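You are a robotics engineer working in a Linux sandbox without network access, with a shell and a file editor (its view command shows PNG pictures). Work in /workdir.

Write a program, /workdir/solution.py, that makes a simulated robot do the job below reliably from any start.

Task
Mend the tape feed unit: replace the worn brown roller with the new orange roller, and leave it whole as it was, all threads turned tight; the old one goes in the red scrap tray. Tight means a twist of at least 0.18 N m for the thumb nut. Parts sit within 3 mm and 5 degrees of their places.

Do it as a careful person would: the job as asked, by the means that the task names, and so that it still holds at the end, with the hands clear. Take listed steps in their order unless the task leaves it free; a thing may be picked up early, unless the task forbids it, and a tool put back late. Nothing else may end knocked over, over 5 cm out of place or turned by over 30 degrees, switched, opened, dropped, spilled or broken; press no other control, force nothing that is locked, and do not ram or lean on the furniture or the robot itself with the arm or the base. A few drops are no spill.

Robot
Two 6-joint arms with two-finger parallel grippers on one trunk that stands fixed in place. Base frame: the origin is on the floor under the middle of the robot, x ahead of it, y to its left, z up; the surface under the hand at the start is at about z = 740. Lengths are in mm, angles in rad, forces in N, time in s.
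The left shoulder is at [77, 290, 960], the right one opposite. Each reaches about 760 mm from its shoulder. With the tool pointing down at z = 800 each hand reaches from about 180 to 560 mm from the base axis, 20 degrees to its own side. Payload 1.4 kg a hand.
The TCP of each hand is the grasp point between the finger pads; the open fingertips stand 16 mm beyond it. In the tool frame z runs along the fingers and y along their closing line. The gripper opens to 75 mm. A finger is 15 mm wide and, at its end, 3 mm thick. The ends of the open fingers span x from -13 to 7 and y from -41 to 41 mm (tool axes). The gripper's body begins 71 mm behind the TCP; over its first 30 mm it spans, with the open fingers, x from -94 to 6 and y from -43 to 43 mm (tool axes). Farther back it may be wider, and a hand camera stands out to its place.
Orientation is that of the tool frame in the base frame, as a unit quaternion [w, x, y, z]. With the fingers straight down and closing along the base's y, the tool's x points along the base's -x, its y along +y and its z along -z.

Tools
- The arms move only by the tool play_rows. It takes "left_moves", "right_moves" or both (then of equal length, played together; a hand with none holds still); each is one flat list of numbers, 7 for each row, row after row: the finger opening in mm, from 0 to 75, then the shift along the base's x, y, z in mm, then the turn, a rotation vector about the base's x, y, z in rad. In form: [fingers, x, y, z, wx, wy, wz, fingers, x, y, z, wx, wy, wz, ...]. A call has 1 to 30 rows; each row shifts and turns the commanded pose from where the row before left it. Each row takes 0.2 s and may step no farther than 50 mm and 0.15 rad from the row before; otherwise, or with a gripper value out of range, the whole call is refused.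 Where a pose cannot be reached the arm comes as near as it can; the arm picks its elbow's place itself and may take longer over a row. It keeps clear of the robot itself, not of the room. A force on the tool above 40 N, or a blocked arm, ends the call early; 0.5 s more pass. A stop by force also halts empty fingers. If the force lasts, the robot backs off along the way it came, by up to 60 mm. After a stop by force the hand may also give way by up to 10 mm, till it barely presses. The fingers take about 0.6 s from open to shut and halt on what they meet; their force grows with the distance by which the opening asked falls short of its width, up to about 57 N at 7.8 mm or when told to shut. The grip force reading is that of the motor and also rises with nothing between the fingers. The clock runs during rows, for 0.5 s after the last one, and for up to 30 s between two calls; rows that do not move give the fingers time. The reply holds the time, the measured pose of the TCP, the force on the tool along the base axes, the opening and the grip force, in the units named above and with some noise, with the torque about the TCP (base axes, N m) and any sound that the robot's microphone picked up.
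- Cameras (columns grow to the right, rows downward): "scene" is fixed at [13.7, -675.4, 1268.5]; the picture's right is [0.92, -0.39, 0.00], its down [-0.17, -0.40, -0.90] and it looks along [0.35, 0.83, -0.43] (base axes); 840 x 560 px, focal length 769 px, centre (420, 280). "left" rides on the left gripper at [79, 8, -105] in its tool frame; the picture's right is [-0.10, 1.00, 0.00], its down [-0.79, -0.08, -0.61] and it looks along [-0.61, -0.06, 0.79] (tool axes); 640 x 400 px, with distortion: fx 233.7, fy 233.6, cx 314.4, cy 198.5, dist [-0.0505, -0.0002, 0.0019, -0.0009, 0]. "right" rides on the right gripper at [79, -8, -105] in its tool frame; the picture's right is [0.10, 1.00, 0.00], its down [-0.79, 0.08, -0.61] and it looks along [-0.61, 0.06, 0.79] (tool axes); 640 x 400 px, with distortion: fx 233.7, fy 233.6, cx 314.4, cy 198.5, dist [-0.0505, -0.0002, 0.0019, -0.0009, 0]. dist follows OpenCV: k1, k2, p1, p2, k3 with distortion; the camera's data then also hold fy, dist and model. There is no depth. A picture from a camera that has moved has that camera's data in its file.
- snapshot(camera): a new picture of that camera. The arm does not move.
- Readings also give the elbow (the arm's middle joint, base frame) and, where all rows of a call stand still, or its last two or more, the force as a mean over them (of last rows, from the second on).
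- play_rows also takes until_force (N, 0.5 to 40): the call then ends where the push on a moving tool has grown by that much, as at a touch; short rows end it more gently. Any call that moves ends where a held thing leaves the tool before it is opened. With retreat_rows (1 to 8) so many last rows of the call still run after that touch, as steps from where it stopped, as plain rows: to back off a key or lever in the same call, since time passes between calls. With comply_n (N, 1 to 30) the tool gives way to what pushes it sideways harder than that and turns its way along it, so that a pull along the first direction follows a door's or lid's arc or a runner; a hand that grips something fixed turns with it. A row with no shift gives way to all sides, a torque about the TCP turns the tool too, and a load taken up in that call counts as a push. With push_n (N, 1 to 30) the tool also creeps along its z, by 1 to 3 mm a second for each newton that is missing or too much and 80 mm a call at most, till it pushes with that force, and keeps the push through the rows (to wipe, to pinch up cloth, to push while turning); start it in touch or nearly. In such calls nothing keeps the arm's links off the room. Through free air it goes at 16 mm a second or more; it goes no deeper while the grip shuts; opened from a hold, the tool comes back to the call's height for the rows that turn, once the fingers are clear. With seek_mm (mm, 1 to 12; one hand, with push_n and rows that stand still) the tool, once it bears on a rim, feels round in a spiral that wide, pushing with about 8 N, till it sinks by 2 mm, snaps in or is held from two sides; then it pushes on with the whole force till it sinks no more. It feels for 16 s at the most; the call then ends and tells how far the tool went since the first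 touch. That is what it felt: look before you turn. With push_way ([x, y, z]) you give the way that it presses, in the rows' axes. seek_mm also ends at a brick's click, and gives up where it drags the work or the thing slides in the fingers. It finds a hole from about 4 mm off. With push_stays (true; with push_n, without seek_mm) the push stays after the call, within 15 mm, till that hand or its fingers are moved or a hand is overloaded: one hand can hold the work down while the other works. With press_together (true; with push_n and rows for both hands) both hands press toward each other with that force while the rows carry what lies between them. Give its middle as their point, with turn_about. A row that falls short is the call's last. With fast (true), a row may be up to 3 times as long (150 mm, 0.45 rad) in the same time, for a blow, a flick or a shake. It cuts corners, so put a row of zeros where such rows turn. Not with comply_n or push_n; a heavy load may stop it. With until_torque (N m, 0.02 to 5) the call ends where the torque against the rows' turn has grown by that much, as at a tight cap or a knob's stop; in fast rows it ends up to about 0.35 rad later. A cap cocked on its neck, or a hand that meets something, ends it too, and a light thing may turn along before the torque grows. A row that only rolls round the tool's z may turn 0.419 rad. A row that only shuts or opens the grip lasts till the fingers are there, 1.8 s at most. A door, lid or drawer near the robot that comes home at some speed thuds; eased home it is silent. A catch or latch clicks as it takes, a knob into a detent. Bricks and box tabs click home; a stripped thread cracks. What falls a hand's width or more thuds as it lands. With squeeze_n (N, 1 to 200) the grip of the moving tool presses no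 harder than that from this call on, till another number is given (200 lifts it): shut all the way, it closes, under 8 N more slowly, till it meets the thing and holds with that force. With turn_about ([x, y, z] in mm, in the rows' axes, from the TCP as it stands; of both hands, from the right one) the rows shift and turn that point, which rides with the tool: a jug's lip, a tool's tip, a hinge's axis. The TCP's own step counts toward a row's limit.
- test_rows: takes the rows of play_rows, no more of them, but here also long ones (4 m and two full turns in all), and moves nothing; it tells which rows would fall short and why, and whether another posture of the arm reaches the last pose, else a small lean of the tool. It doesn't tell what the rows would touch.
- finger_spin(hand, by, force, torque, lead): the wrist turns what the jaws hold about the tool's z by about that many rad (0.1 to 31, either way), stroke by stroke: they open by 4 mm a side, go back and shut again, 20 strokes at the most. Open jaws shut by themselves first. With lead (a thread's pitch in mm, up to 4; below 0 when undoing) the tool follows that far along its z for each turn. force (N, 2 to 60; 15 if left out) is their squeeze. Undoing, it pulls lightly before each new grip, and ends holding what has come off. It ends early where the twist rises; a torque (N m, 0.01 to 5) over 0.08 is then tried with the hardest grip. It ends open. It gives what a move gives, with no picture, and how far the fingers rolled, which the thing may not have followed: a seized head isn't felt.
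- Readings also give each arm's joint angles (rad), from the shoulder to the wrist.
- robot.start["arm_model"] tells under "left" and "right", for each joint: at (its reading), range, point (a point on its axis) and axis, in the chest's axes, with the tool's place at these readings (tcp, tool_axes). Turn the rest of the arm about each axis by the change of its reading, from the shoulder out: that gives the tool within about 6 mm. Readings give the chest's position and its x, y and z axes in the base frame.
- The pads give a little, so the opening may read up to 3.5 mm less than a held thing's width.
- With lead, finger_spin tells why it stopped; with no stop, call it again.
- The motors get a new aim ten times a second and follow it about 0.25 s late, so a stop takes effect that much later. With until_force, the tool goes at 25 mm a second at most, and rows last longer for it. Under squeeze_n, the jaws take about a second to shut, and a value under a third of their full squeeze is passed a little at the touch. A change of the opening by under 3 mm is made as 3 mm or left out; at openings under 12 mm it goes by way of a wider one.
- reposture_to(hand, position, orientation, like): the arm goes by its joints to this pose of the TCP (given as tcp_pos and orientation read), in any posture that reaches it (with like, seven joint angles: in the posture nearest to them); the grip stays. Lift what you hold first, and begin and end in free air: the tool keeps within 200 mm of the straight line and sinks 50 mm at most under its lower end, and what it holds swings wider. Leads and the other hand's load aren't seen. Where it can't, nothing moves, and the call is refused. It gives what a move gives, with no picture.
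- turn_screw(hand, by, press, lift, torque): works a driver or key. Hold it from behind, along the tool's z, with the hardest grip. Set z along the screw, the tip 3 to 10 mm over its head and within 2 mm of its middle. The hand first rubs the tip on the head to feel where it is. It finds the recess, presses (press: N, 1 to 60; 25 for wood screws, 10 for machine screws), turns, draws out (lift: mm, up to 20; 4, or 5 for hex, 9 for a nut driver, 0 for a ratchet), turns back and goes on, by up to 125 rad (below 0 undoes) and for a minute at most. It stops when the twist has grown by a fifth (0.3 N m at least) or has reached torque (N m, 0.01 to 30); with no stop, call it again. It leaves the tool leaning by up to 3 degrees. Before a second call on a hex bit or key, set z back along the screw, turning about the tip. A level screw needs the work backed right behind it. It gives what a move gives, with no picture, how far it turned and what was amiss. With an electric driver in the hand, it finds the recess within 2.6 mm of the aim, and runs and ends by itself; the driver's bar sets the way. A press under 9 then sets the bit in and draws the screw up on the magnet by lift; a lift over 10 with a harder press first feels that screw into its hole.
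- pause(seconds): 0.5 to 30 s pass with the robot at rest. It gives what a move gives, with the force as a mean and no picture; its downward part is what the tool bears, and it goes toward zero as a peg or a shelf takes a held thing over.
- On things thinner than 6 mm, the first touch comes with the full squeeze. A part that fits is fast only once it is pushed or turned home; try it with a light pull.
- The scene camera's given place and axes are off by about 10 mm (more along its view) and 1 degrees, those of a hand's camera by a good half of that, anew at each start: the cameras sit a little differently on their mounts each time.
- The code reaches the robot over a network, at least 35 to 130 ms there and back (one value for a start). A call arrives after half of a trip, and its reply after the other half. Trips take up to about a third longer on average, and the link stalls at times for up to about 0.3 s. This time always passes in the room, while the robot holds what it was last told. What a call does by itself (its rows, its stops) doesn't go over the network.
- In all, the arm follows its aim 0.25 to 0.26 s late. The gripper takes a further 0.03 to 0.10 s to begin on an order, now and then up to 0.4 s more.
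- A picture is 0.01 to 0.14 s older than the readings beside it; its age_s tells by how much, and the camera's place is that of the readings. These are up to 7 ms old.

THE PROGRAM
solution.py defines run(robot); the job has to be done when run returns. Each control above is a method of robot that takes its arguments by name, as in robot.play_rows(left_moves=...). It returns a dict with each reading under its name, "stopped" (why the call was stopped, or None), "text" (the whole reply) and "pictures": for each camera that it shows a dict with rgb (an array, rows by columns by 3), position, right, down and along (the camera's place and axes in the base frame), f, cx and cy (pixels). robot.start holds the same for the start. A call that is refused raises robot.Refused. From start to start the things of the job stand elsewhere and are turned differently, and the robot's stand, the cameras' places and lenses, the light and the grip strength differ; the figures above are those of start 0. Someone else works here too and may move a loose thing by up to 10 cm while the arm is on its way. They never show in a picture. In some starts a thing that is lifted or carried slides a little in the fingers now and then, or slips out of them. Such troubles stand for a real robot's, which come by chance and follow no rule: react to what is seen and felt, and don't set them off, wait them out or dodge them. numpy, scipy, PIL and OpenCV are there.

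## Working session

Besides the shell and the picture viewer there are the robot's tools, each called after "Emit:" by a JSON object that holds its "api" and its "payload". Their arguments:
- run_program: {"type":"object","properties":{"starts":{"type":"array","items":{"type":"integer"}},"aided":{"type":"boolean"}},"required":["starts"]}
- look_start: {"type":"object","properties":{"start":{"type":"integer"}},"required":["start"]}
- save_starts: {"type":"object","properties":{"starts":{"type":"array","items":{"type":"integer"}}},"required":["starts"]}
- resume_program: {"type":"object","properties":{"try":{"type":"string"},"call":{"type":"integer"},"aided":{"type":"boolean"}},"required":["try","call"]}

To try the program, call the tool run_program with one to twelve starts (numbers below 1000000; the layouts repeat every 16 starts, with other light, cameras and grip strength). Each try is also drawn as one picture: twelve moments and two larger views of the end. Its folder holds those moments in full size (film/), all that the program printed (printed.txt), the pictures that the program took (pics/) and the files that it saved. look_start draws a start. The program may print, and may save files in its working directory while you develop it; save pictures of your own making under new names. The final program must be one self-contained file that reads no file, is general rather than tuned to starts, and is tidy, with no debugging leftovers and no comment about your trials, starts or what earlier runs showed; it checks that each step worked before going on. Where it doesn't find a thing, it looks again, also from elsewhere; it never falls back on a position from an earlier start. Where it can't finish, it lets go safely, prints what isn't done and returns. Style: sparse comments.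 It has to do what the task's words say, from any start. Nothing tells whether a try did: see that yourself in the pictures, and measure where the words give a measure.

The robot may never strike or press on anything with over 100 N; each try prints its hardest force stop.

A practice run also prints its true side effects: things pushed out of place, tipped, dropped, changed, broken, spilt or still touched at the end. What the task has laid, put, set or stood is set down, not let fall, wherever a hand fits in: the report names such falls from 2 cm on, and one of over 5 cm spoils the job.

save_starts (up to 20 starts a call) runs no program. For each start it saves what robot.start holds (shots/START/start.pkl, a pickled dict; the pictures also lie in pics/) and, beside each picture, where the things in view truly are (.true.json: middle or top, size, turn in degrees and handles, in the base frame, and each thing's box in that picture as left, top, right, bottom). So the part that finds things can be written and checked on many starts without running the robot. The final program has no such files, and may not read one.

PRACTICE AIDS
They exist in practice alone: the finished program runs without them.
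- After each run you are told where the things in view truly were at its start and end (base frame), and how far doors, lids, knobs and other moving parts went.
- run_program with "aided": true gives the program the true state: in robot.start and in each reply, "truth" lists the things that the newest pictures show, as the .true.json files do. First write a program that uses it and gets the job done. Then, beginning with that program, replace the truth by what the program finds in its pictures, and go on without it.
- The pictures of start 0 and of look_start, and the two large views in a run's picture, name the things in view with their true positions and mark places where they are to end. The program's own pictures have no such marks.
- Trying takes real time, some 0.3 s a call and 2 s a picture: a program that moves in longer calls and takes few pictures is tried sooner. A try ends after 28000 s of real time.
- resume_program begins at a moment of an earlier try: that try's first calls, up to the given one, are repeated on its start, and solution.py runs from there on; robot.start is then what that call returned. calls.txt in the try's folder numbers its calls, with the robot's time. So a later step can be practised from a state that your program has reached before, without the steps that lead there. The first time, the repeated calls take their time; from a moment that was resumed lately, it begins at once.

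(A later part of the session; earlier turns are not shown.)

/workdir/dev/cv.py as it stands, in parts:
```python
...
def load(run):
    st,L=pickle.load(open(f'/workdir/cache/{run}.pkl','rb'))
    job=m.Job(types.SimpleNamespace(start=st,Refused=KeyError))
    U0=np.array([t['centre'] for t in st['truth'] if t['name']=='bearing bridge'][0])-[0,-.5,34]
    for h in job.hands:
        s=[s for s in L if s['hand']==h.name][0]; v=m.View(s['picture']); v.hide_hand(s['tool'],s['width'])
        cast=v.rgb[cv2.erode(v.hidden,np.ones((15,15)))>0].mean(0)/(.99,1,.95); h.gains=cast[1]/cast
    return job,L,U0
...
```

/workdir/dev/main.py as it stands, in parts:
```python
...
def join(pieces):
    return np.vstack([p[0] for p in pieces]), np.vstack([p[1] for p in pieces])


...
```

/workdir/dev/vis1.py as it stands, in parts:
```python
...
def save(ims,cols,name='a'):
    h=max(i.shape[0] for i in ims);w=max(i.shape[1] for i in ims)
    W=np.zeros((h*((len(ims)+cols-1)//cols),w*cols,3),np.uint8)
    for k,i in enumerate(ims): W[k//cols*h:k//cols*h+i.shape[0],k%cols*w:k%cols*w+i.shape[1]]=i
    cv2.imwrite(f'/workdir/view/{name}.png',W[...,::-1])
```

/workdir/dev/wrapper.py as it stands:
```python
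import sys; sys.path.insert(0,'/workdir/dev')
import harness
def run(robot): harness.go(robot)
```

Emit:
{"api": "run_program", "payload": {"starts": [312,313,314,315,316,317,318,319,320,321,322,323]}}

```text
start 312: the program ran to its end; ended at 544 s after 345 calls; force stops 0; side effects: none; picture: runs/053_start312/film.png
truly, at the start (base frame, mm): blue pinch roller middle [417.0, -103.0, 794.0], turned -90.0 degrees; orange roller middle [366.0, -224.0, 751.0], turned 106.0 degrees; bearing bridge middle [417.0, -87.0, 814.0], turned -90.0 degrees; thumb nut middle [417.0, -25.0, 826.0], turned -90.0 degrees; thumb nut middle [417.0, -149.0, 826.0], turned -90.0 degrees; worn brown roller middle [417.0, -70.0, 791.0], turned -90.0 degrees; red scrap tray inside top [467.0, 213.0, 744.0], turned -87.0 degrees; red scrap tray middle [467.0, 213.0, 757.0], turned -87.0 degrees; leaflet middle [657.0, -206.0, 873.0], turned -82.0 degrees
truly, at the end (base frame, mm): blue pinch roller middle [417.0, -103.0, 794.0], turned -90.0 degrees; orange roller middle [417.0, -70.0, 791.0], turned -89.0 degrees; bearing bridge middle [417.0, -87.0, 814.0], turned -90.0 degrees; thumb nut middle [417.0, -25.0, 826.0], turned -89.0 degrees; thumb nut middle [417.0, -149.0, 826.0], turned -6.0 degrees; worn brown roller middle [466.0, 214.0, 755.0], turned -89.0 degrees; red scrap tray inside top [467.0, 213.0, 744.0], turned -87.0 degrees; red scrap tray middle [467.0, 213.0, 757.0], turned -87.0 degrees; leaflet middle [657.0, -206.0, 873.0], turned -82.0 degrees
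Done: find the unit, the new roller and the tray.
Done: take the first thumb nut off.
Done: take the second thumb nut off.
Done: take the bridge off.
Done: tell which roller is the worn one.
Done: put the worn roller in the scrap tray.
Done: put the orange roller on.
Done: put the bridge back.
Done: screw the first thumb nut tight.
Done: screw the second thumb nut tight.

start 313: the program ran to its end; ended at 583 s after 353 calls; force stops 0; side effects: none; picture: runs/053_start313/film.png
truly, at the start (base frame, mm): blue pinch roller middle [367.0, -53.0, 794.0], turned -90.0 degrees; orange roller middle [274.0, -220.0, 751.0], turned 95.0 degrees; bearing bridge middle [367.0, -37.0, 814.0], turned -90.0 degrees; thumb nut middle [367.0, 25.0, 826.0], turned -90.0 degrees; thumb nut middle [367.0, -99.0, 826.0], turned -90.0 degrees; worn brown roller middle [367.0, -20.0, 791.0], turned -90.0 degrees; red scrap tray inside top [417.0, 263.0, 744.0], turned -87.0 degrees; red scrap tray middle [417.0, 263.0, 757.0], turned -87.0 degrees; leaflet middle [642.0, -138.0, 873.0], turned -83.0 degrees
truly, at the end (base frame, mm): blue pinch roller middle [367.0, -53.0, 794.0], turned -90.0 degrees; orange roller middle [367.0, -20.0, 791.0], turned 125.0 degrees; bearing bridge middle [367.0, -37.0, 814.0], turned -90.0 degrees; thumb nut middle [367.0, 25.0, 826.0], turned -87.0 degrees; thumb nut middle [367.0, -99.0, 826.0], turned 110.0 degrees; worn brown roller middle [415.0, 264.0, 755.0], turned -90.0 degrees; red scrap tray inside top [417.0, 263.0, 744.0], turned -87.0 degrees; red scrap tray middle [417.0, 263.0, 757.0], turned -87.0 degrees; leaflet middle [642.0, -138.0, 873.0], turned -83.0 degrees
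Done: find the unit, the new roller and the tray.
Done: take the first thumb nut off.
Done: take the second thumb nut off.
Done: take the bridge off.
Done: tell which roller is the worn one.
Done: put the worn roller in the scrap tray.
Done: put the orange roller on.
Done: put the bridge back.
Trying again: the thumb nut has slid in the fingers.
Done: screw the first thumb nut tight.
Done: screw the second thumb nut tight.

start 314: the program ran to its end; ended at 567 s after 350 calls; force stops 0; side effects: none; picture: runs/053_start314/film.png
truly, at the start (base frame, mm): blue pinch roller middle [417.0, -53.0, 794.0], turned -90.0 degrees; orange roller middle [362.0, -219.0, 751.0], turned -71.0 degrees; bearing bridge middle [417.0, -37.0, 814.0], turned -90.0 degrees; thumb nut middle [417.0, 25.0, 826.0], turned -90.0 degrees; thumb nut middle [417.0, -99.0, 826.0], turned -90.0 degrees; worn brown roller middle [417.0, -20.0, 791.0], turned -90.0 degrees; red scrap tray inside top [467.0, 263.0, 744.0], turned -87.0 degrees; leaflet middle [616.0, -80.0, 873.0], turned -93.0 degrees; red scrap tray middle [467.0, 263.0, 757.0], turned -87.0 degrees
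truly, at the end (base frame, mm): blue pinch roller middle [417.0, -53.0, 794.0], turned -90.0 degrees; orange roller middle [417.0, -20.0, 791.0], turned 18.0 degrees; bearing bridge middle [417.0, -37.0, 814.0], turned -90.0 degrees; thumb nut middle [417.0, 25.0, 826.0], turned -81.0 degrees; thumb nut middle [417.0, -99.0, 826.0], turned 123.0 degrees; worn brown roller middle [467.0, 264.0, 755.0], turned -89.0 degrees; red scrap tray inside top [467.0, 263.0, 744.0], turned -87.0 degrees; red scrap tray middle [467.0, 263.0, 757.0], turned -87.0 degrees
Done: find the unit, the new roller and the tray.
Done: take the first thumb nut off.
Done: take the second thumb nut off.
Done: take the bridge off.
Done: tell which roller is the worn one.
Done: put the worn roller in the scrap tray.
Done: put the orange roller on.
Done: put the bridge back.
Done: screw the first thumb nut tight.
Done: screw the second thumb nut tight.

start 315: the program ran to its end; ended at 551 s after 329 calls; force stops 0; side effects: none; picture: runs/053_start315/film.png
truly, at the start (base frame, mm): blue pinch roller middle [367.0, -53.0, 794.0], turned -90.0 degrees; orange roller middle [290.0, -173.0, 751.0], turned 109.0 degrees; bearing bridge middle [367.0, -37.0, 814.0], turned -90.0 degrees; thumb nut middle [367.0, 25.0, 826.0], turned -90.0 degrees; thumb nut middle [367.0, -99.0, 826.0], turned -90.0 degrees; worn brown roller middle [367.0, -20.0, 791.0], turned -90.0 degrees; red scrap tray inside top [417.0, 263.0, 744.0], turned -87.0 degrees; leaflet middle [542.0, -140.0, 873.0], turned -96.0 degrees; red scrap tray middle [417.0, 263.0, 757.0], turned -87.0 degrees
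truly, at the end (base frame, mm): blue pinch roller middle [367.0, -53.0, 794.0], turned -90.0 degrees; orange roller middle [367.0, -20.0, 791.0], turned 150.0 degrees; bearing bridge middle [367.0, -37.0, 814.0], turned -90.0 degrees; thumb nut middle [367.0, 25.0, 826.0], turned -29.0 degrees; thumb nut middle [367.0, -99.0, 826.0], turned 1.0 degrees; worn brown roller middle [418.0, 261.0, 755.0], turned -90.0 degrees; red scrap tray inside top [417.0, 263.0, 744.0], turned -87.0 degrees; red scrap tray middle [417.0, 263.0, 757.0], turned -87.0 degrees; leaflet middle [542.0, -140.0, 873.0], turned -96.0 degrees
Done: find the unit, the new roller and the tray.
Done: take the first thumb nut off.
Done: take the second thumb nut off.
Done: take the bridge off.
Done: tell which roller is the worn one.
Done: put the worn roller in the scrap tray.
Done: put the orange roller on.
Done: put the bridge back.
Done: screw the first thumb nut tight.
Done: screw the second thumb nut tight.

start 316: the program ran to its end; ended at 609 s after 364 calls; force stops 0; side effects: none; picture: runs/053_start316/film.png
truly, at the start (base frame, mm): blue pinch roller middle [467.0, -153.0, 794.0], turned -90.0 degrees; orange roller middle [453.0, -289.0, 751.0], turned 117.0 degrees; bearing bridge middle [467.0, -137.0, 814.0], turned -90.0 degrees; thumb nut middle [467.0, -75.0, 826.0], turned -90.0 degrees; thumb nut middle [467.0, -199.0, 826.0], turned -90.0 degrees; worn brown roller middle [467.0, -120.0, 791.0], turned -90.0 degrees; red scrap tray inside top [517.0, 163.0, 744.0], turned -87.0 degrees; leaflet middle [641.0, -170.0, 873.0], turned -84.0 degrees; red scrap tray middle [517.0, 163.0, 757.0], turned -87.0 degrees
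truly, at the end (base frame, mm): blue pinch roller middle [467.0, -153.0, 794.0], turned -90.0 degrees; orange roller middle [467.0, -120.0, 791.0], turned -93.0 degrees; bearing bridge middle [467.0, -137.0, 814.0], turned -90.0 degrees; thumb nut middle [467.0, -75.0, 826.0], turned -10.0 degrees; thumb nut middle [467.0, -199.0, 826.0], turned 170.0 degrees; worn brown roller middle [515.0, 164.0, 755.0], turned -89.0 degrees; red scrap tray inside top [517.0, 163.0, 744.0], turned -87.0 degrees; red scrap tray middle [517.0, 163.0, 757.0], turned -87.0 degrees; leaflet middle [641.0, -170.0, 873.0], turned -84.0 degrees
Done: find the unit, the new roller and the tray.
Done: take the first thumb nut off.
Done: take the second thumb nut off.
Done: take the bridge off.
Done: tell which roller is the worn one.
Done: put the worn roller in the scrap tray.
Done: put the orange roller on.
Done: put the bridge back.
Done: screw the first thumb nut tight.
Done: screw the second thumb nut tight.

start 317: the program ran to its end; ended at 570 s after 349 calls; force stops 0; side effects: none; picture: runs/053_start317/film.png
truly, at the start (base frame, mm): blue pinch roller middle [467.0, -103.0, 794.0], turned -90.0 degrees; orange roller middle [427.0, -425.0, 751.0], turned -115.0 degrees; bearing bridge middle [467.0, -87.0, 814.0], turned -90.0 degrees; thumb nut middle [467.0, -25.0, 826.0], turned -90.0 degrees; thumb nut middle [467.0, -149.0, 826.0], turned -90.0 degrees; worn brown roller middle [467.0, -70.0, 791.0], turned -90.0 degrees; red scrap tray inside top [517.0, 213.0, 744.0], turned -87.0 degrees; red scrap tray middle [517.0, 213.0, 757.0], turned -87.0 degrees
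truly, at the end (base frame, mm): blue pinch roller middle [467.0, -103.0, 794.0], turned -90.0 degrees; orange roller middle [467.0, -70.0, 791.0], turned -25.0 degrees; bearing bridge middle [467.0, -87.0, 814.0], turned -90.0 degrees; thumb nut middle [467.0, -25.0, 826.0], turned -51.0 degrees; thumb nut middle [467.0, -149.0, 826.0], turned 141.0 degrees; worn brown roller middle [517.0, 210.0, 755.0], turned -84.0 degrees; red scrap tray inside top [517.0, 213.0, 744.0], turned -87.0 degrees; red scrap tray middle [517.0, 213.0, 757.0], turned -87.0 degrees
Done: find the unit, the new roller and the tray.
Done: take the first thumb nut off.
Done: take the second thumb nut off.
Done: take the bridge off.
Done: tell which roller is the worn one.
Done: put the worn roller in the scrap tray.
Done: put the orange roller on.
Done: put the bridge back.
Done: screw the first thumb nut tight.
Done: screw the second thumb nut tight.

start 318: the program ran to its end; ended at 551 s after 339 calls; force stops 0; side effects: none; picture: runs/053_start318/film.png
truly, at the start (base frame, mm): blue pinch roller middle [467.0, -3.0, 794.0], turned -90.0 degrees; orange roller middle [331.0, -33.0, 751.0], turned 159.0 degrees; bearing bridge middle [467.0, 13.0, 814.0], turned -90.0 degrees; thumb nut middle [467.0, 75.0, 826.0], turned -90.0 degrees; thumb nut middle [467.0, -49.0, 826.0], turned -90.0 degrees; worn brown roller middle [467.0, 30.0, 791.0], turned -90.0 degrees; red scrap tray inside top [517.0, 313.0, 744.0], turned -87.0 degrees; red scrap tray middle [517.0, 313.0, 757.0], turned -87.0 degrees; leaflet middle [680.0, -123.0, 873.0], turned -79.0 degrees
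truly, at the end (base frame, mm): blue pinch roller middle [467.0, -3.0, 794.0], turned -90.0 degrees; orange roller middle [467.0, 30.0, 791.0], turned 69.0 degrees; bearing bridge middle [467.0, 13.0, 814.0], turned -90.0 degrees; thumb nut middle [467.0, 75.0, 826.0], turned -89.0 degrees; thumb nut middle [467.0, -49.0, 826.0], turned -2.0 degrees; worn brown roller middle [518.0, 317.0, 755.0], turned -75.0 degrees; red scrap tray inside top [517.0, 313.0, 744.0], turned -87.0 degrees; red scrap tray middle [517.0, 313.0, 757.0], turned -87.0 degrees
Done: find the unit, the new roller and the tray.
Done: take the first thumb nut off.
Done: take the second thumb nut off.
Done: take the bridge off.
Done: tell which roller is the worn one.
Done: put the worn roller in the scrap tray.
Done: put the orange roller on.
Done: put the bridge back.
Done: screw the first thumb nut tight.
Done: screw the second thumb nut tight.

start 319: the program ran to its end; ended at 546 s after 344 calls; force stops 0; side effects: none; picture: runs/053_start319/film.png
truly, at the start (base frame, mm): blue pinch roller middle [367.0, 47.0, 794.0], turned -90.0 degrees; orange roller middle [215.0, 18.0, 751.0], turned -36.0 degrees; bearing bridge middle [367.0, 63.0, 814.0], turned -90.0 degrees; thumb nut middle [367.0, 125.0, 826.0], turned -90.0 degrees; thumb nut middle [367.0, 1.0, 826.0], turned -90.0 degrees; worn brown roller middle [367.0, 80.0, 791.0], turned -90.0 degrees; red scrap tray inside top [417.0, 363.0, 744.0], turned -87.0 degrees; red scrap tray middle [417.0, 363.0, 757.0], turned -87.0 degrees; leaflet middle [656.0, 37.0, 873.0], turned -79.0 degrees
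truly, at the end (base frame, mm): blue pinch roller middle [367.0, 47.0, 794.0], turned -90.0 degrees; orange roller middle [367.0, 80.0, 791.0], turned -36.0 degrees; bearing bridge middle [367.0, 63.0, 814.0], turned -90.0 degrees; thumb nut middle [367.0, 125.0, 826.0], turned 75.0 degrees; thumb nut middle [367.0, 1.0, 826.0], turned -84.0 degrees; worn brown roller middle [413.0, 377.0, 755.0], turned -74.0 degrees; red scrap tray inside top [417.0, 363.0, 744.0], turned -87.0 degrees; red scrap tray middle [417.0, 363.0, 757.0], turned -87.0 degrees
Done: find the unit, the new roller and the tray.
Done: take the first thumb nut off.
Done: take the second thumb nut off.
Done: take the bridge off.
Done: tell which roller is the worn one.
Done: put the worn roller in the scrap tray.
Trying again: the left hand fell short.
Done: put the orange roller on.
Done: put the bridge back.
Done: screw the first thumb nut tight.
Done: screw the second thumb nut tight.

start 320: the program ran to its end; ended at 573 s after 337 calls; force stops 0; side effects: none; picture: runs/053_start320/film.png
truly, at the start (base frame, mm): blue pinch roller middle [367.0, -53.0, 794.0], turned -90.0 degrees; orange roller middle [273.0, 4.0, 751.0], turned 21.0 degrees; bearing bridge middle [367.0, -37.0, 814.0], turned -90.0 degrees; thumb nut middle [367.0, 25.0, 826.0], turned -90.0 degrees; thumb nut middle [367.0, -99.0, 826.0], turned -90.0 degrees; worn brown roller middle [367.0, -20.0, 791.0], turned -90.0 degrees; red scrap tray inside top [417.0, 263.0, 744.0], turned -87.0 degrees; red scrap tray middle [417.0, 263.0, 757.0], turned -87.0 degrees; leaflet middle [566.0, -110.0, 873.0], turned -94.0 degrees
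truly, at the end (base frame, mm): blue pinch roller middle [367.0, -53.0, 794.0], turned -90.0 degrees; orange roller middle [367.0, -20.0, 791.0], turned 22.0 degrees; bearing bridge middle [367.0, -37.0, 814.0], turned -90.0 degrees; thumb nut middle [367.0, 25.0, 826.0], turned -93.0 degrees; thumb nut middle [367.0, -99.0, 826.0], turned 142.0 degrees; worn brown roller middle [417.0, 265.0, 755.0], turned -90.0 degrees; red scrap tray inside top [417.0, 263.0, 744.0], turned -87.0 degrees; red scrap tray middle [417.0, 263.0, 757.0], turned -87.0 degrees; leaflet middle [566.0, -110.0, 873.0], turned -94.0 degrees
Done: find the unit, the new roller and the tray.
Done: take the first thumb nut off.
Done: take the second thumb nut off.
Done: take the bridge off.
Done: tell which roller is the worn one.
Done: put the worn roller in the scrap tray.
Done: put the orange roller on.
Done: put the bridge back.
Done: screw the first thumb nut tight.
Done: screw the second thumb nut tight.

start 321: the program ran to its end; ended at 557 s after 340 calls; force stops 0; side effects: none; picture: runs/053_start321/film.png
truly, at the start (base frame, mm): blue pinch roller middle [467.0, -3.0, 794.0], turned -90.0 degrees; orange roller middle [363.0, -53.0, 751.0], turned -35.0 degrees; bearing bridge middle [467.0, 13.0, 814.0], turned -90.0 degrees; thumb nut middle [467.0, 75.0, 826.0], turned -90.0 degrees; thumb nut middle [467.0, -49.0, 826.0], turned -90.0 degrees; worn brown roller middle [467.0, 30.0, 791.0], turned -90.0 degrees; red scrap tray inside top [517.0, 313.0, 744.0], turned -87.0 degrees; red scrap tray middle [517.0, 313.0, 757.0], turned -87.0 degrees
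truly, at the end (base frame, mm): blue pinch roller middle [467.0, -3.0, 794.0], turned -90.0 degrees; orange roller middle [467.0, 30.0, 791.0], turned -124.0 degrees; bearing bridge middle [467.0, 13.0, 814.0], turned -90.0 degrees; thumb nut middle [467.0, 75.0, 826.0], turned -88.0 degrees; thumb nut middle [467.0, -49.0, 826.0], turned -25.0 degrees; worn brown roller middle [518.0, 317.0, 755.0], turned -75.0 degrees; red scrap tray inside top [517.0, 313.0, 744.0], turned -87.0 degrees; red scrap tray middle [517.0, 313.0, 757.0], turned -87.0 degrees
Done: find the unit, the new roller and the tray.
Done: take the first thumb nut off.
Done: take the second thumb nut off.
Done: take the bridge off.
Done: tell which roller is the worn one.
Done: put the worn roller in the scrap tray.
Done: put the orange roller on.
Done: put the bridge back.
Done: screw the first thumb nut tight.
Done: screw the second thumb nut tight.

start 322: the program ran to its end; ended at 377 s after 254 calls; force stops 0; side effects: none; picture: runs/053_start322/film.png
truly, at the start (base frame, mm): blue pinch roller middle [367.0, 47.0, 794.0], turned -90.0 degrees; orange roller middle [226.0, 15.0, 751.0], turned 153.0 degrees; bearing bridge middle [367.0, 63.0, 814.0], turned -90.0 degrees; thumb nut middle [367.0, 125.0, 826.0], turned -90.0 degrees; thumb nut middle [367.0, 1.0, 826.0], turned -90.0 degrees; worn brown roller middle [367.0, 80.0, 791.0], turned -90.0 degrees; red scrap tray inside top [417.0, 363.0, 744.0], turned -87.0 degrees; red scrap tray middle [417.0, 363.0, 757.0], turned -87.0 degrees; leaflet middle [660.0, -12.0, 873.0], turned -86.0 degrees
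truly, at the end (base frame, mm): blue pinch roller middle [367.0, 47.0, 794.0], turned -90.0 degrees; orange roller middle [367.0, 80.0, 791.0], turned -166.0 degrees; bearing bridge middle [215.0, 129.0, 744.0], turned -84.0 degrees; thumb nut middle [338.0, 213.0, 748.0], turned 83.0 degrees; thumb nut middle [332.0, -87.0, 748.0], turned -128.0 degrees; worn brown roller middle [420.0, 367.0, 755.0], turned -76.0 degrees; red scrap tray inside top [417.0, 363.0, 744.0], turned -87.0 degrees; red scrap tray middle [417.0, 363.0, 757.0], turned -87.0 degrees
Done: find the unit, the new roller and the tray.
Done: take the first thumb nut off.
Done: take the second thumb nut off.
Done: take the bridge off.
Done: tell which roller is the worn one.
Done: put the worn roller in the scrap tray.
Done: put the orange roller on.
Trying again: the left hand fell short.
Trying again: the left hand fell short.
Trying again: the left hand fell short.
Trying again: the left hand fell short.
Trying again: the left hand fell short.
Trying again: the left hand fell short.
Trying again: the left hand fell short.
Trying again: the left hand fell short.
Stopped, because too many setbacks. Not done: put the bridge back; screw the first thumb nut tight; screw the second thumb nut tight.
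While withdrawing: the left hand fell short.

start 323: the program ran to its end; ended at 561 s after 353 calls; force stops 0; side effects: none; picture: runs/053_start323/film.png
truly, at the start (base frame, mm): blue pinch roller middle [367.0, -103.0, 794.0], turned -90.0 degrees; orange roller middle [237.0, -138.0, 751.0], turned 128.0 degrees; bearing bridge middle [367.0, -87.0, 814.0], turned -90.0 degrees; thumb nut middle [367.0, -25.0, 826.0], turned -90.0 degrees; thumb nut middle [367.0, -149.0, 826.0], turned -90.0 degrees; worn brown roller middle [367.0, -70.0, 791.0], turned -90.0 degrees; red scrap tray inside top [417.0, 213.0, 744.0], turned -87.0 degrees; red scrap tray middle [417.0, 213.0, 757.0], turned -87.0 degrees; leaflet middle [648.0, -213.0, 873.0], turned -97.0 degrees
truly, at the end (base frame, mm): blue pinch roller middle [367.0, -103.0, 794.0], turned -90.0 degrees; orange roller middle [367.0, -70.0, 791.0], turned 126.0 degrees; bearing bridge middle [367.0, -87.0, 814.0], turned -90.0 degrees; thumb nut middle [367.0, -25.0, 826.0], turned -6.0 degrees; thumb nut middle [367.0, -149.0, 826.0], turned -102.0 degrees; worn brown roller middle [421.0, 207.0, 755.0], turned -90.0 degrees; red scrap tray inside top [420.0, 214.0, 744.0], turned -87.0 degrees; red scrap tray middle [420.0, 214.0, 757.0], turned -87.0 degrees; leaflet middle [648.0, -213.0, 873.0], turned -97.0 degrees
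Done: find the unit, the new roller and the tray.
Done: take the first thumb nut off.
Done: take the second thumb nut off.
Done: take the bridge off.
Done: tell which roller is the worn one.
Done: put the worn roller in the scrap tray.
Done: put the orange roller on.
Done: put the bridge back.
Done: screw the first thumb nut tight.
Done: screw the second thumb nut tight.
```

View /workdir/runs/053_start322/film.png

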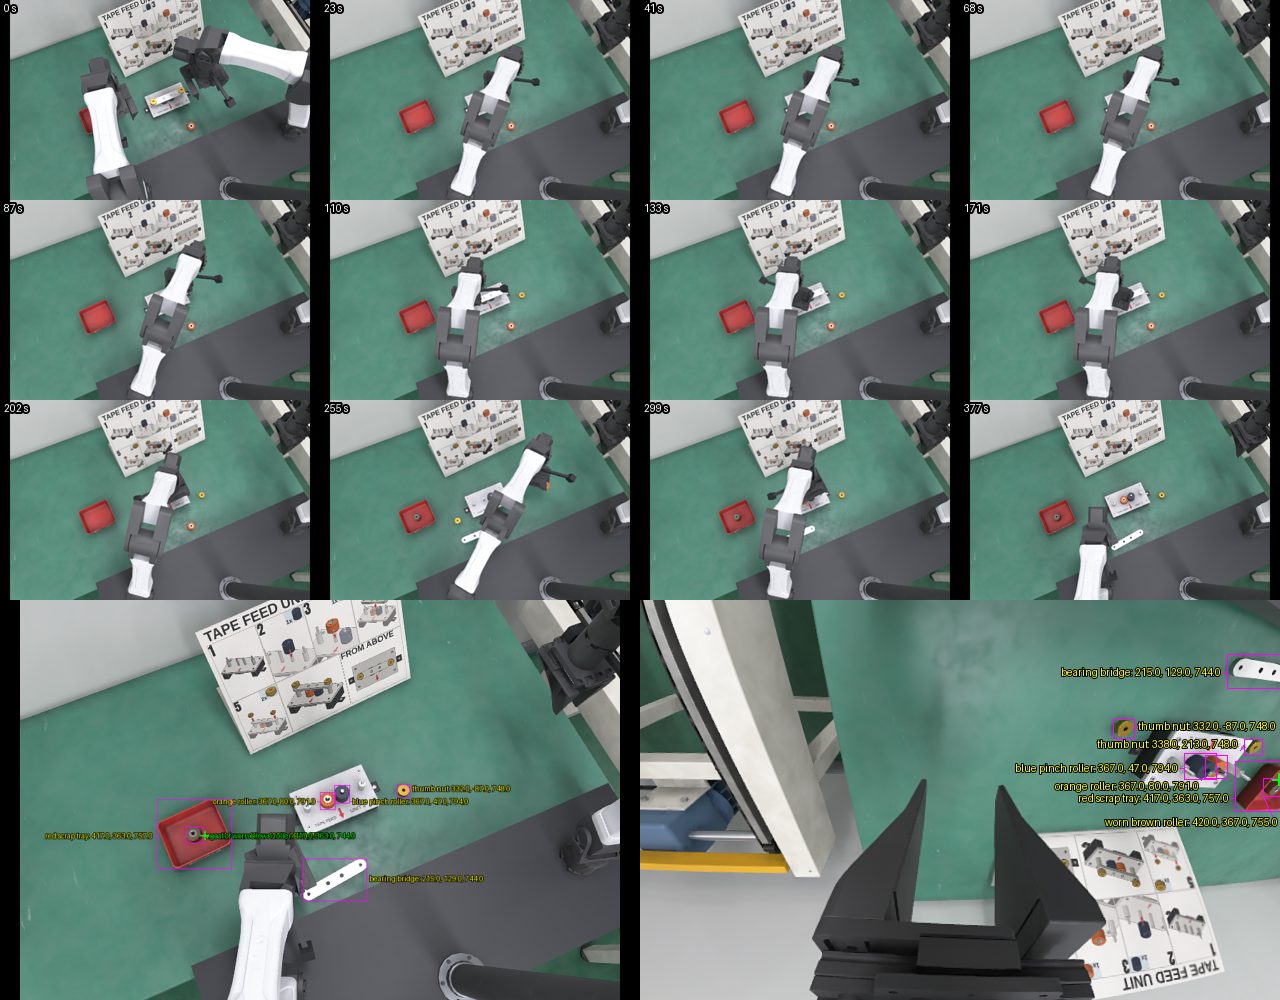

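```bash
cd /workdir; tail -40 runs/053_start322/calls.txt | awk '{printf "%s:%s%s ", $1,$2,($4=="snapshot"?"S":"")}'; echo; ls runs/053_start322/pics | tail -8; grep -l "fell short" runs/04[3-6]*/details.txt; grep -h -B2 "fell short" runs/04[3-6]*/details.txt | cut -c1-330 | head -40
```

```text
215:330.9 216:331.6 217:332.4 218:335.2 219:337.5 220:338.5 221:338.7S 222:340.1 223:340.1S 224:342.4 225:342.5S 226:343.7 227:344.5 228:345.3 229:346.0 230:346.8 231:347.6 232:350.3 233:352.7 234:353.7 235:353.7S 236:358.1 237:359.1 238:360.1 239:361.2 240:362.6 241:363.5 242:364.3 243:365.7 244:366.4 245:367.8 246:368.6 247:369.9 248:370.6 249:371.9 250:372.7 251:374.0 252:374.8 253:376.1 254:376.9 
258_left.json
258_left.png
260_left.json
260_left.png
262_left.json
262_left.png
272_left.json
272_left.png
runs/043_start159/details.txt
runs/045_start175/details.txt
runs/046_start187/details.txt
runs/046_start191/details.txt
     spot orange roller True roll 1.00(0.96)/1.00 [-150.6  -45.7  -39.1] err [ 1.4 -0.2  0.9] tilt 0/0
#142 247.7 l move<travel pad [224.2  17.4 804.1] yaw -91 F [0.9 0.8 2.1] tq -0.05 g 46.4  row 3 (row 3: the arm would meet the robot's body; short by 23.0 mm and 0.0 rad)
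Trying again: the left hand fell short.
--
     spot orange roller True roll 1.00(0.98)/1.00 [-150.6  -45.6  -39.7] err [ 1.4 -0.1  0.3] tilt 0/0
#138 251.6 l move<travel pad [226.5  13.8 799.2] yaw -90 F [0.1 0.3 2.7] tq -0.04 g 46.1  row 3 (row 3: the arm would meet the robot's body; short by 19.0 mm and 0.0 rad)
Trying again: the left hand fell short.
--
     spot bridge True [16] brid 1.00(0.96)/1.00 brid 1.00(0.96)/1.00 brid 1.00(0.95)/1.00 [-165.2   30.1  -41.4] err [-0.2  0.6 -1.4] tilt 0/0
#176 278.6 r move<close_in pad [219.3   0.4 772.9] yaw 93 F [-0.1  0.2  2.1] tq -0.06 g 41.1  row 1 (row 1: the arm would meet the robot's body; short by 6.0 mm and 0.0 rad)
Trying again: the right hand fell short.
--
     spot orange roller True roll 1.00(0.96)/1.00 [-150.5  -45.2  -38.5] err [1.5 0.3 1.5] tilt 0/0
#141 254.0 l move<travel pad [226.4  17.3 801. ] yaw -90 F [ 0.3 -0.7  2.6] tq -0.06 g 46.1  row 3 (row 3: the arm would meet the robot's body; short by 19.0 mm and 0.0 rad)
Trying again: the left hand fell short.
```

```bash
cd /workdir; cat > solution.py <<'E'
def run(robot):
    print('\n'.join(l for l in robot.start['text'].splitlines() if not l.startswith('right') and 'chest' not in l))
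E
python3 - <<'E'
import json,glob
for f in sorted(glob.glob('/workdir/runs/053_start322/pics/*.json'))[-3:]:
    d=json.load(open(f)); print(f[-14:],d['position'],d['along'])
E
```

```text
/260_left.json [233.7, 176.9, 983.4] [-0.1902, 0.5704, -0.7991]
/262_left.json [234.2, 177.5, 898.9] [-0.1925, 0.5696, -0.799]
/272_left.json [236.9, 129.8, 982.3] [-0.1802, 0.5799, -0.7945]
```

Emit:
{"api": "resume_program", "payload": {"try": "053_start322", "call": 236}}

```text
start 322: the program ran to its end; ended at 358 s after 0 calls; force stops 0; side effects: none; picture: runs/054_start322/film.png
truly, at the start (base frame, mm): blue pinch roller middle [367.0, 47.0, 794.0], turned -90.0 degrees; orange roller middle [226.0, 15.0, 751.0], turned 153.0 degrees; bearing bridge middle [367.0, 63.0, 814.0], turned -90.0 degrees; thumb nut middle [367.0, 125.0, 826.0], turned -90.0 degrees; thumb nut middle [367.0, 1.0, 826.0], turned -90.0 degrees; worn brown roller middle [367.0, 80.0, 791.0], turned -90.0 degrees; red scrap tray inside top [417.0, 363.0, 744.0], turned -87.0 degrees; red scrap tray middle [417.0, 363.0, 757.0], turned -87.0 degrees; leaflet middle [660.0, -12.0, 873.0], turned -86.0 degrees
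truly, at the end (base frame, mm): blue pinch roller middle [367.0, 47.0, 794.0], turned -90.0 degrees; orange roller middle [367.0, 80.0, 791.0], turned -166.0 degrees; bearing bridge middle [215.0, 129.0, 744.0], turned -84.0 degrees; thumb nut middle [338.0, 213.0, 748.0], turned 83.0 degrees; thumb nut middle [332.0, -87.0, 748.0], turned -128.0 degrees; worn brown roller middle [420.0, 367.0, 755.0], turned -76.0 degrees; red scrap tray inside top [417.0, 363.0, 744.0], turned -87.0 degrees; red scrap tray middle [417.0, 363.0, 757.0], turned -87.0 degrees
time: 358.1
left_tcp_pos: [212.7, 211.8, 874.5]
left_orientation: [0.122, 0.004, 0.991, -0.047]
left_wrist_force: [2.0, -1.9, 0.4]
left_wrist_torque: [0.0, -0.01, 0.05]
left_grip_width: 0.0
left_gripper_force: 0.1
left_joint angles: [0.435, -0.41, 0.0, 2.566, 0.724, 1.587, 0.424]
left_elbow: [-17.1, 336.0, 1201.9]
left hand out of reach, approached as far as the arm can: row 16 (row 16: the arm would meet the robot's body; short by 0.0 mm and 0.087 rad)
left joints allow a turn about the tool's z of: [0.0, -1.745]
```

Emit:
{"api": "resume_program", "payload": {"try": "053_start322", "call": 242}}

```text
start 322: the program ran to its end; ended at 364 s after 0 calls; force stops 0; side effects: none; picture: runs/055_start322/film.png
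truly, at the start (base frame, mm): blue pinch roller middle [367.0, 47.0, 794.0], turned -90.0 degrees; orange roller middle [226.0, 15.0, 751.0], turned 153.0 degrees; bearing bridge middle [367.0, 63.0, 814.0], turned -90.0 degrees; thumb nut middle [367.0, 125.0, 826.0], turned -90.0 degrees; thumb nut middle [367.0, 1.0, 826.0], turned -90.0 degrees; worn brown roller middle [367.0, 80.0, 791.0], turned -90.0 degrees; red scrap tray inside top [417.0, 363.0, 744.0], turned -87.0 degrees; red scrap tray middle [417.0, 363.0, 757.0], turned -87.0 degrees; leaflet middle [660.0, -12.0, 873.0], turned -86.0 degrees
truly, at the end (base frame, mm): blue pinch roller middle [367.0, 47.0, 794.0], turned -90.0 degrees; orange roller middle [367.0, 80.0, 791.0], turned -166.0 degrees; bearing bridge middle [215.0, 129.0, 744.0], turned -84.0 degrees; thumb nut middle [338.0, 213.0, 748.0], turned 83.0 degrees; thumb nut middle [332.0, -87.0, 748.0], turned -128.0 degrees; worn brown roller middle [420.0, 367.0, 755.0], turned -76.0 degrees; red scrap tray inside top [417.0, 363.0, 744.0], turned -87.0 degrees; red scrap tray middle [417.0, 363.0, 757.0], turned -87.0 degrees
time: 364.3
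left_tcp_pos: [213.5, 210.6, 875.8]
left_orientation: [0.121, 0.004, 0.991, -0.052]
left_wrist_force: [-3.2, 1.0, -1.9]
left_wrist_torque: [-0.03, -0.02, -0.01]
left_grip_width: 40.9
left_gripper_force: 0.1
left_joint angles: [0.431, -0.408, 0.0, 2.559, 0.726, 1.576, 0.422]
left_elbow: [-17.1, 335.0, 1201.9]
left joints allow a turn about the tool's z of: [0.0, -1.745]
```

```bash
cd /workdir; cp dev/wrapper.py solution.py; grep -h "spot bridge" runs/04[45]_start{162,178,175}/details.txt | cut -c1-200; cat dev/t63.py | head -40
```

```text
     spot bridge True [16] brid 1.00(0.96)/0.94 brid 1.00(0.96)/0.94 brid 1.00(0.96)/1.00 [-117.1   92.5  -38.2] err [-2.1  2.   1.8] tilt 0/0
     spot bridge True [16] brid 1.00(0.96)/1.00 brid 1.00(0.96)/1.00 brid 1.00(0.96)/1.00 [-116.5   91.7  -39. ] err [-1.5  1.2  1. ] tilt 0/0
     spot bridge True [16] brid 1.00(0.96)/1.00 brid 1.00(0.96)/1.00 brid 1.00(0.96)/1.00 [-119.4   94.1  -37. ] err [-4.4  3.6  3. ] tilt 0/0
     spot bridge True [16] brid 1.00(0.96)/1.00 brid 1.00(0.96)/0.90 brid 1.00(0.95)/0.90 [-101.8   90.9  -40.2] err [-0.8  0.4 -0.2] tilt 0/0
     spot bridge True [16] brid 1.00(0.96)/0.93 brid 1.00(0.96)/1.00 brid 1.00(0.93)/0.93 [-101.6   90.6  -40.6] err [-0.6  0.1 -0.6] tilt 0/0
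     spot bridge True [16] brid 1.00(0.96)/1.00 brid 1.00(0.96)/1.00 brid 1.00(0.96)/1.00 [-102.5   91.   -40.3] err [-1.5  0.5 -0.3] tilt 0/0
     spot bridge True [13] brid 1.00(0.96)/0.75 brid 1.00(0.96)/0.76 brid 1.00(0.94)/0.76 [-103.7   91.4  -40.6] err [-0.7 -0.1 -0.6] tilt 0/0
     spot bridge True [16] brid 1.00(0.96)/0.73 brid 1.00(0.96)/0.75 brid 1.00(0.95)/0.73 [-103.5   91.4  -40.7] err [-0.5 -0.1 -0.7] tilt 0/0
     spot bridge True [16] brid 1.00(0.96)/1.00 brid 1.00(0.96)/1.00 brid 1.00(0.96)/1.00 [-104.2   91.8  -39.6] err [-1.2  0.3  0.4] tilt 0/0
"""planned parking places"""
import sys,time; sys.path.insert(0,'/workdir/dev')
from cv import *
import os,subprocess
for run in sys.argv[1:]:
    if not os.path.exists(f'/workdir/cache/{run}.pkl'): subprocess.run(['python','/workdir/dev/cache2.py',run],capture_output=True)
    job,L,U0=load(run)
    for s in L[:5]:
        if 'survey' not in s['by']: continue
        h,v=restore(job,s,True)
        if job.unit.pose is not None: job.map_table(v)
    restore(job,L[5],True)
    for p in job.parts: p.missed=False
    for h in job.hands: h.holding=False; h.reading=h.rest_pose
    U=job.unit.pose; t=f'{run} {U[:2,3].round()} new {(m.inv(U)@job.new.pose)[:2,3].round()}'; t0=time.time()
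    for part in (*job.nuts,job.bridge):
        h=job.nut_hand(part) if part.round else job.best_hand(part,part.pose); h.prepare(part)
        yaw=job.swing(h,part)[1] if part.round else job.grip_for(h,part,part.pose)
        h.reading=h.to_reading(m.aloft(h.pose_for(part.seat,yaw))); h.holding=True; part.mounted=False
        T,y=next(job.free_places(h,h)); part.pose=T; h.holding=False
        t+=f' | {h.name[0]} {(m.inv(U)@T)[:2,3].round()} {np.degrees(y):.0f}'
    print(t,f'{time.time()-t0:.1f}s',flush=True)
```

Emit:
{"api": "run_program", "payload": {"starts": [322], "aided": true}}

```text
start 322: the program ran to its end; ended at 634 s after 396 calls; force stops 3, the hardest at 40 N; side effects: none; picture: runs/056_start322/film.png
truly, at the start (base frame, mm): blue pinch roller middle [367.0, 47.0, 794.0], turned -90.0 degrees; orange roller middle [226.0, 15.0, 751.0], turned 153.0 degrees; bearing bridge middle [367.0, 63.0, 814.0], turned -90.0 degrees; thumb nut middle [367.0, 125.0, 826.0], turned -90.0 degrees; thumb nut middle [367.0, 1.0, 826.0], turned -90.0 degrees; worn brown roller middle [367.0, 80.0, 791.0], turned -90.0 degrees; red scrap tray inside top [417.0, 363.0, 744.0], turned -87.0 degrees; red scrap tray middle [417.0, 363.0, 757.0], turned -87.0 degrees; leaflet middle [660.0, -12.0, 873.0], turned -86.0 degrees
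truly, at the end (base frame, mm): blue pinch roller middle [367.0, 47.0, 794.0], turned -90.0 degrees; orange roller middle [367.0, 80.0, 791.0], turned -163.0 degrees; bearing bridge middle [367.0, 63.0, 814.0], turned -90.0 degrees; thumb nut middle [367.0, 125.0, 826.0], turned 80.0 degrees; thumb nut middle [367.0, 1.0, 826.0], turned -92.0 degrees; worn brown roller middle [420.0, 365.0, 755.0], turned -76.0 degrees; red scrap tray inside top [417.0, 363.0, 744.0], turned -87.0 degrees; red scrap tray middle [417.0, 363.0, 757.0], turned -87.0 degrees
Trying again: the bridge slipped out of the fingers.
Trying again: the thumb nut slipped out of the fingers.
```

```bash
cd /workdir; grep -n "spot bridge\|Trying\|stopped in\|Done" runs/056_start322/details.txt | cut -c1-260 | grep -v "torque grew\|push on" | head -40; awk '{printf "%s:%s%s ", $1,$2,($4=="snapshot"?"S":"")}' runs/053_start322/calls.txt | cut -d' ' -f 96-236; python3 - <<'E'
import json,glob
for f in sorted(glob.glob('/workdir/runs/053_start322/pics/*.json'))[14:]:
    d=json.load(open(f)); print(f[-13:-5],[round(v) for v in d['position']],end='; ')
E
```

```text
11:Done: find the unit, the new roller and the tray.
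33:#29 60.8 r pull<comes_free pad [355.2   6.3 834.6] yaw 155 F [-5.1 -5.5 -5.3] tq 0.05 g 24.9 stopped in row 4 (right hand): the force on the tool changed by as much as was asked; the commanded pose now l 
39:#35 76.3 r pull<comes_free pad [358.1   5.5 840.3] yaw 155 F [ 7.3  7.2 -1.3] tq 0.01 g 24.4 stopped in row 5 (right hand): the force on the tool changed by as much as was asked; the commanded pose now l 
56:Done: take the first thumb nut off.
77:#70 143.4 l pull<comes_free pad [355.5 134.9 835.3] yaw 80 F [ 0.2  1.1 -4.3] tq 0.01 g 24.4 stopped in row 3 (left hand): the force on the tool changed by as much as was asked; the commanded pose now li 
80:#73 151.3 l pull<comes_free pad [355.7 135.5 838.2] yaw 80 F [ 1.5 -0.7 -5.5] tq -0.02 g 24.2 stopped in row 4 (left hand): the force on the tool changed by as much as was asked; the commanded pose now li 
83:#76 159.2 l pull<comes_free pad [355.6 134.7 839.4] yaw 80 F [ 1.1 -1.1 -5.4] tq 0.01 g 24.2 stopped in row 5 (left hand): the force on the tool passed its limit at 40 N (the readings are from after the  
86:#79 166.7 l pull<comes_free pad [355.6 135.8 840.1] yaw 80 F [ 0.5  0.1 -4.9] tq 0.0 g 24.4 stopped in row 5 (left hand): the force on the tool passed its limit at 40 N (the readings are from after the  
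89:#82 174.7 l pull<comes_free pad [355.8 136.1 840.8] yaw 80 F [ 0.6 -0.3 -5.2] tq 0.02 g 24.6 stopped in row 5 (left hand): the force on the tool passed its limit at 40 N (the readings are from after the  
106:Done: take the second thumb nut off.
115:#106 207.8 l move<travel pad [287.9 148.8 864.4] yaw -90 F [ 0.8 -0.6 -0.4] tq -0.01 g 0.0 stopped in row 4 (left hand): the held thing left the tool; the commanded pose is now the measured one 
116:Trying again: the bridge slipped out of the fingers.
120:     spot bridge True [13] brid 1.00(0.96)/0.75 brid 0.95(0.90)/0.80 brid 0.95(0.87)/0.80 [-49.8  43.9   2.1] err [-0.8  1.4  2.1] tilt 0/0
123:     spot bridge True [16] brid 1.00(0.96)/1.00 brid 0.84(0.80)/1.00 brid 0.84(0.80)/1.00 [-50.5  43.9   2.8] err [-1.5  1.4  2.8] tilt 0/0
126:     spot bridge True [16] brid 1.00(0.96)/1.00 brid 0.82(0.78)/1.00 brid 0.82(0.76)/1.00 [-51.1  43.3   3. ] err [-2.1  0.8  3. ] tilt 0/0
142:     spot bridge True [16] brid 1.00(0.96)/0.84 brid 1.00(0.96)/0.90 brid 1.00(0.96)/0.84 [-119.4   93.8  -38.6] err [-2.4  1.3  1.4] tilt 0/0
143:Done: take the bridge off.
146:Done: tell which roller is the worn one.
169:Done: put the worn roller in the scrap tray.
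228:Done: put the orange roller on.
231:     spot bridge True [16] brid 1.00(0.96)/0.91 brid 1.00(0.96)/0.91 brid 1.00(0.95)/1.00 [-118.6   93.1  -39.6] err [-1.6  0.6  0.4] tilt 0/0
234:     spot bridge True [16] brid 1.00(0.96)/1.00 brid 1.00(0.96)/1.00 brid 1.00(0.95)/1.00 [-119.7   92.7  -38.9] err [-2.7  0.2  1.1] tilt 0/0
263:Done: put the bridge back.
274:#242 352.0 r move<pick pad [328.5 -81.8 863.7] yaw -0 F [-2.5 -3.1 -2. ] tq -0.02 g 0.0 stopped in row 6 (right hand): the held thing left the tool; the commanded pose is now the measured one 
275:Trying again: the thumb nut slipped out of the fingers.
331:#290 406.9 r pull<comes_free pad [353.6  11.5 836.8] yaw -65 F [-4.4 -5.7 -6.4] tq 0.01 g 24.6 stopped in row 6 (right hand): the force on the tool changed by as much as was asked; the commanded pose now l 
375:Done: screw the first thumb nut tight.
401:#355 535.5 l pull<comes_free pad [356.4 125.8 836.1] yaw -140 F [-0.6  0.8 -3.5] tq -0.01 g 25.1 stopped in row 7 (left hand): the force on the tool changed by as much as was asked; the commanded pose now li 
444:Done: screw the second thumb nut tight.
96:193.4 97:194.8 98:194.9S 99:200.2 100:200.2S 101:201.0 102:201.1S 103:202.3 104:203.5 105:206.1 106:207.1 107:208.7 108:208.8S 109:211.2 110:212.0 111:212.8 112:213.5 113:214.3 114:215.1 115:216.0 116:217.4 117:217.5S 118:219.6 119:219.6S 120:220.5 121:220.6S 122:221.6 123:221.6S 124:223.1 125:224.6 126:228.9 127:229.9 128:232.5 129:232.6S 130:234.6 131:235.3 132:236.1 133:236.9 134:237.7 135:238.4 136:239.2 137:240.2 138:241.5 139:241.6S 140:245.4 141:245.5S 142:247.0 143:247.1S 144:248.6 145:249.7 146:251.1 147:252.9 148:255.1 149:255.1S 150:257.2 151:257.9 152:258.7 153:259.5 154:260.3 155:261.0 156:261.8 157:263.2 158:263.2S 159:269.1 160:269.1S 161:270.3 162:270.4S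 163:271.6 164:272.8 165:274.3 166:276.1 167:278.5 168:278.5S 169:280.9 170:281.0S 171:282.5 172:282.6S 173:284.1 174:284.1S 175:285.7 176:285.7S 177:286.7 178:287.4 179:288.2 180:288.9 181:289.7 182:290.5 183:291.2 184:292.0 185:292.8 186:293.6 187:294.3 188:295.1 189:295.9 190:295.9S 191:297.0 192:298.1 193:299.1 194:299.2S 195:301.1 196:301.1S 197:302.7 198:302.7S 199:304.3 200:305.2 201:305.3S 202:309.4 203:313.8 204:313.9S 205:319.2 206:322.2 207:322.3S 208:324.9 209:325.0S 210:327.2 211:327.3S 212:328.6 213:329.3 214:330.1 215:330.9 216:331.6 217:332.4 218:335.2 219:337.5 220:338.5 221:338.7S 222:340.1 223:340.1S 224:342.4 225:342.5S 226:343.7 227:344.5 228:345.3 229:346.0 230:346.8 231:347.6 232:350.3 233:352.7 234:353.7 235:353.7S 236:358.1
125_left [270, 127, 957]; 127_left [376, 171, 952]; 129_left [376, 168, 926]; 136_left [299, 256, 952]; 146_left [261, 260, 948]; 148_left [378, 185, 949]; 150_left [377, 185, 951]; 152_left [377, 184, 901]; 159_left [396, 468, 953]; 170_left [403, 474, 949]; 172_left [175, 25, 996]; 174_left [174, 24, 912]; 181_left [257, -188, 1000]; 190_left [258, -188, 996]; 193_left [309, -58, 951]; 195_left [308, -60, 875]; 201_left [370, 183, 951]; 203_left [376, 182, 922]; 205_left [378, 186, 921]; 208_left [378, 185, 921]; 210_left [378, 185, 921]; 224_left [376, 185, 880]; 229_left [377, 185, 949]; 231_left [259, 260, 952]; 233_left [261, 262, 859]; 236_left [235, 281, 949]; 39_right [229, 76, 916]; 243_left [178, 243, 995]; 245_left [231, 212, 982]; 247_left [230, 211, 898]; 258_left [232, 163, 980]; 260_left [234, 177, 983]; 262_left [234, 178, 899]; 272_left [237, 130, 982]; 
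```

```bash
cd /workdir; python3 - <<'E'
from PIL import Image, ImageDraw
names=['136_left','146_left','231_left','233_left','236_left','239_right','243_left','258_left','272_left']
M=Image.new('RGB',(3*533,3*333))
for i,n in enumerate(names):
    im=Image.open(f'runs/053_start322/pics/{n}.png').convert('RGB').resize((533,333)); ImageDraw.Draw(im).text((5,5),n,fill=(255,255,0)); M.paste(im,(i%3*533,i//3*333))
M.save('view/m322.png')
E
```

```text
(no output)
```

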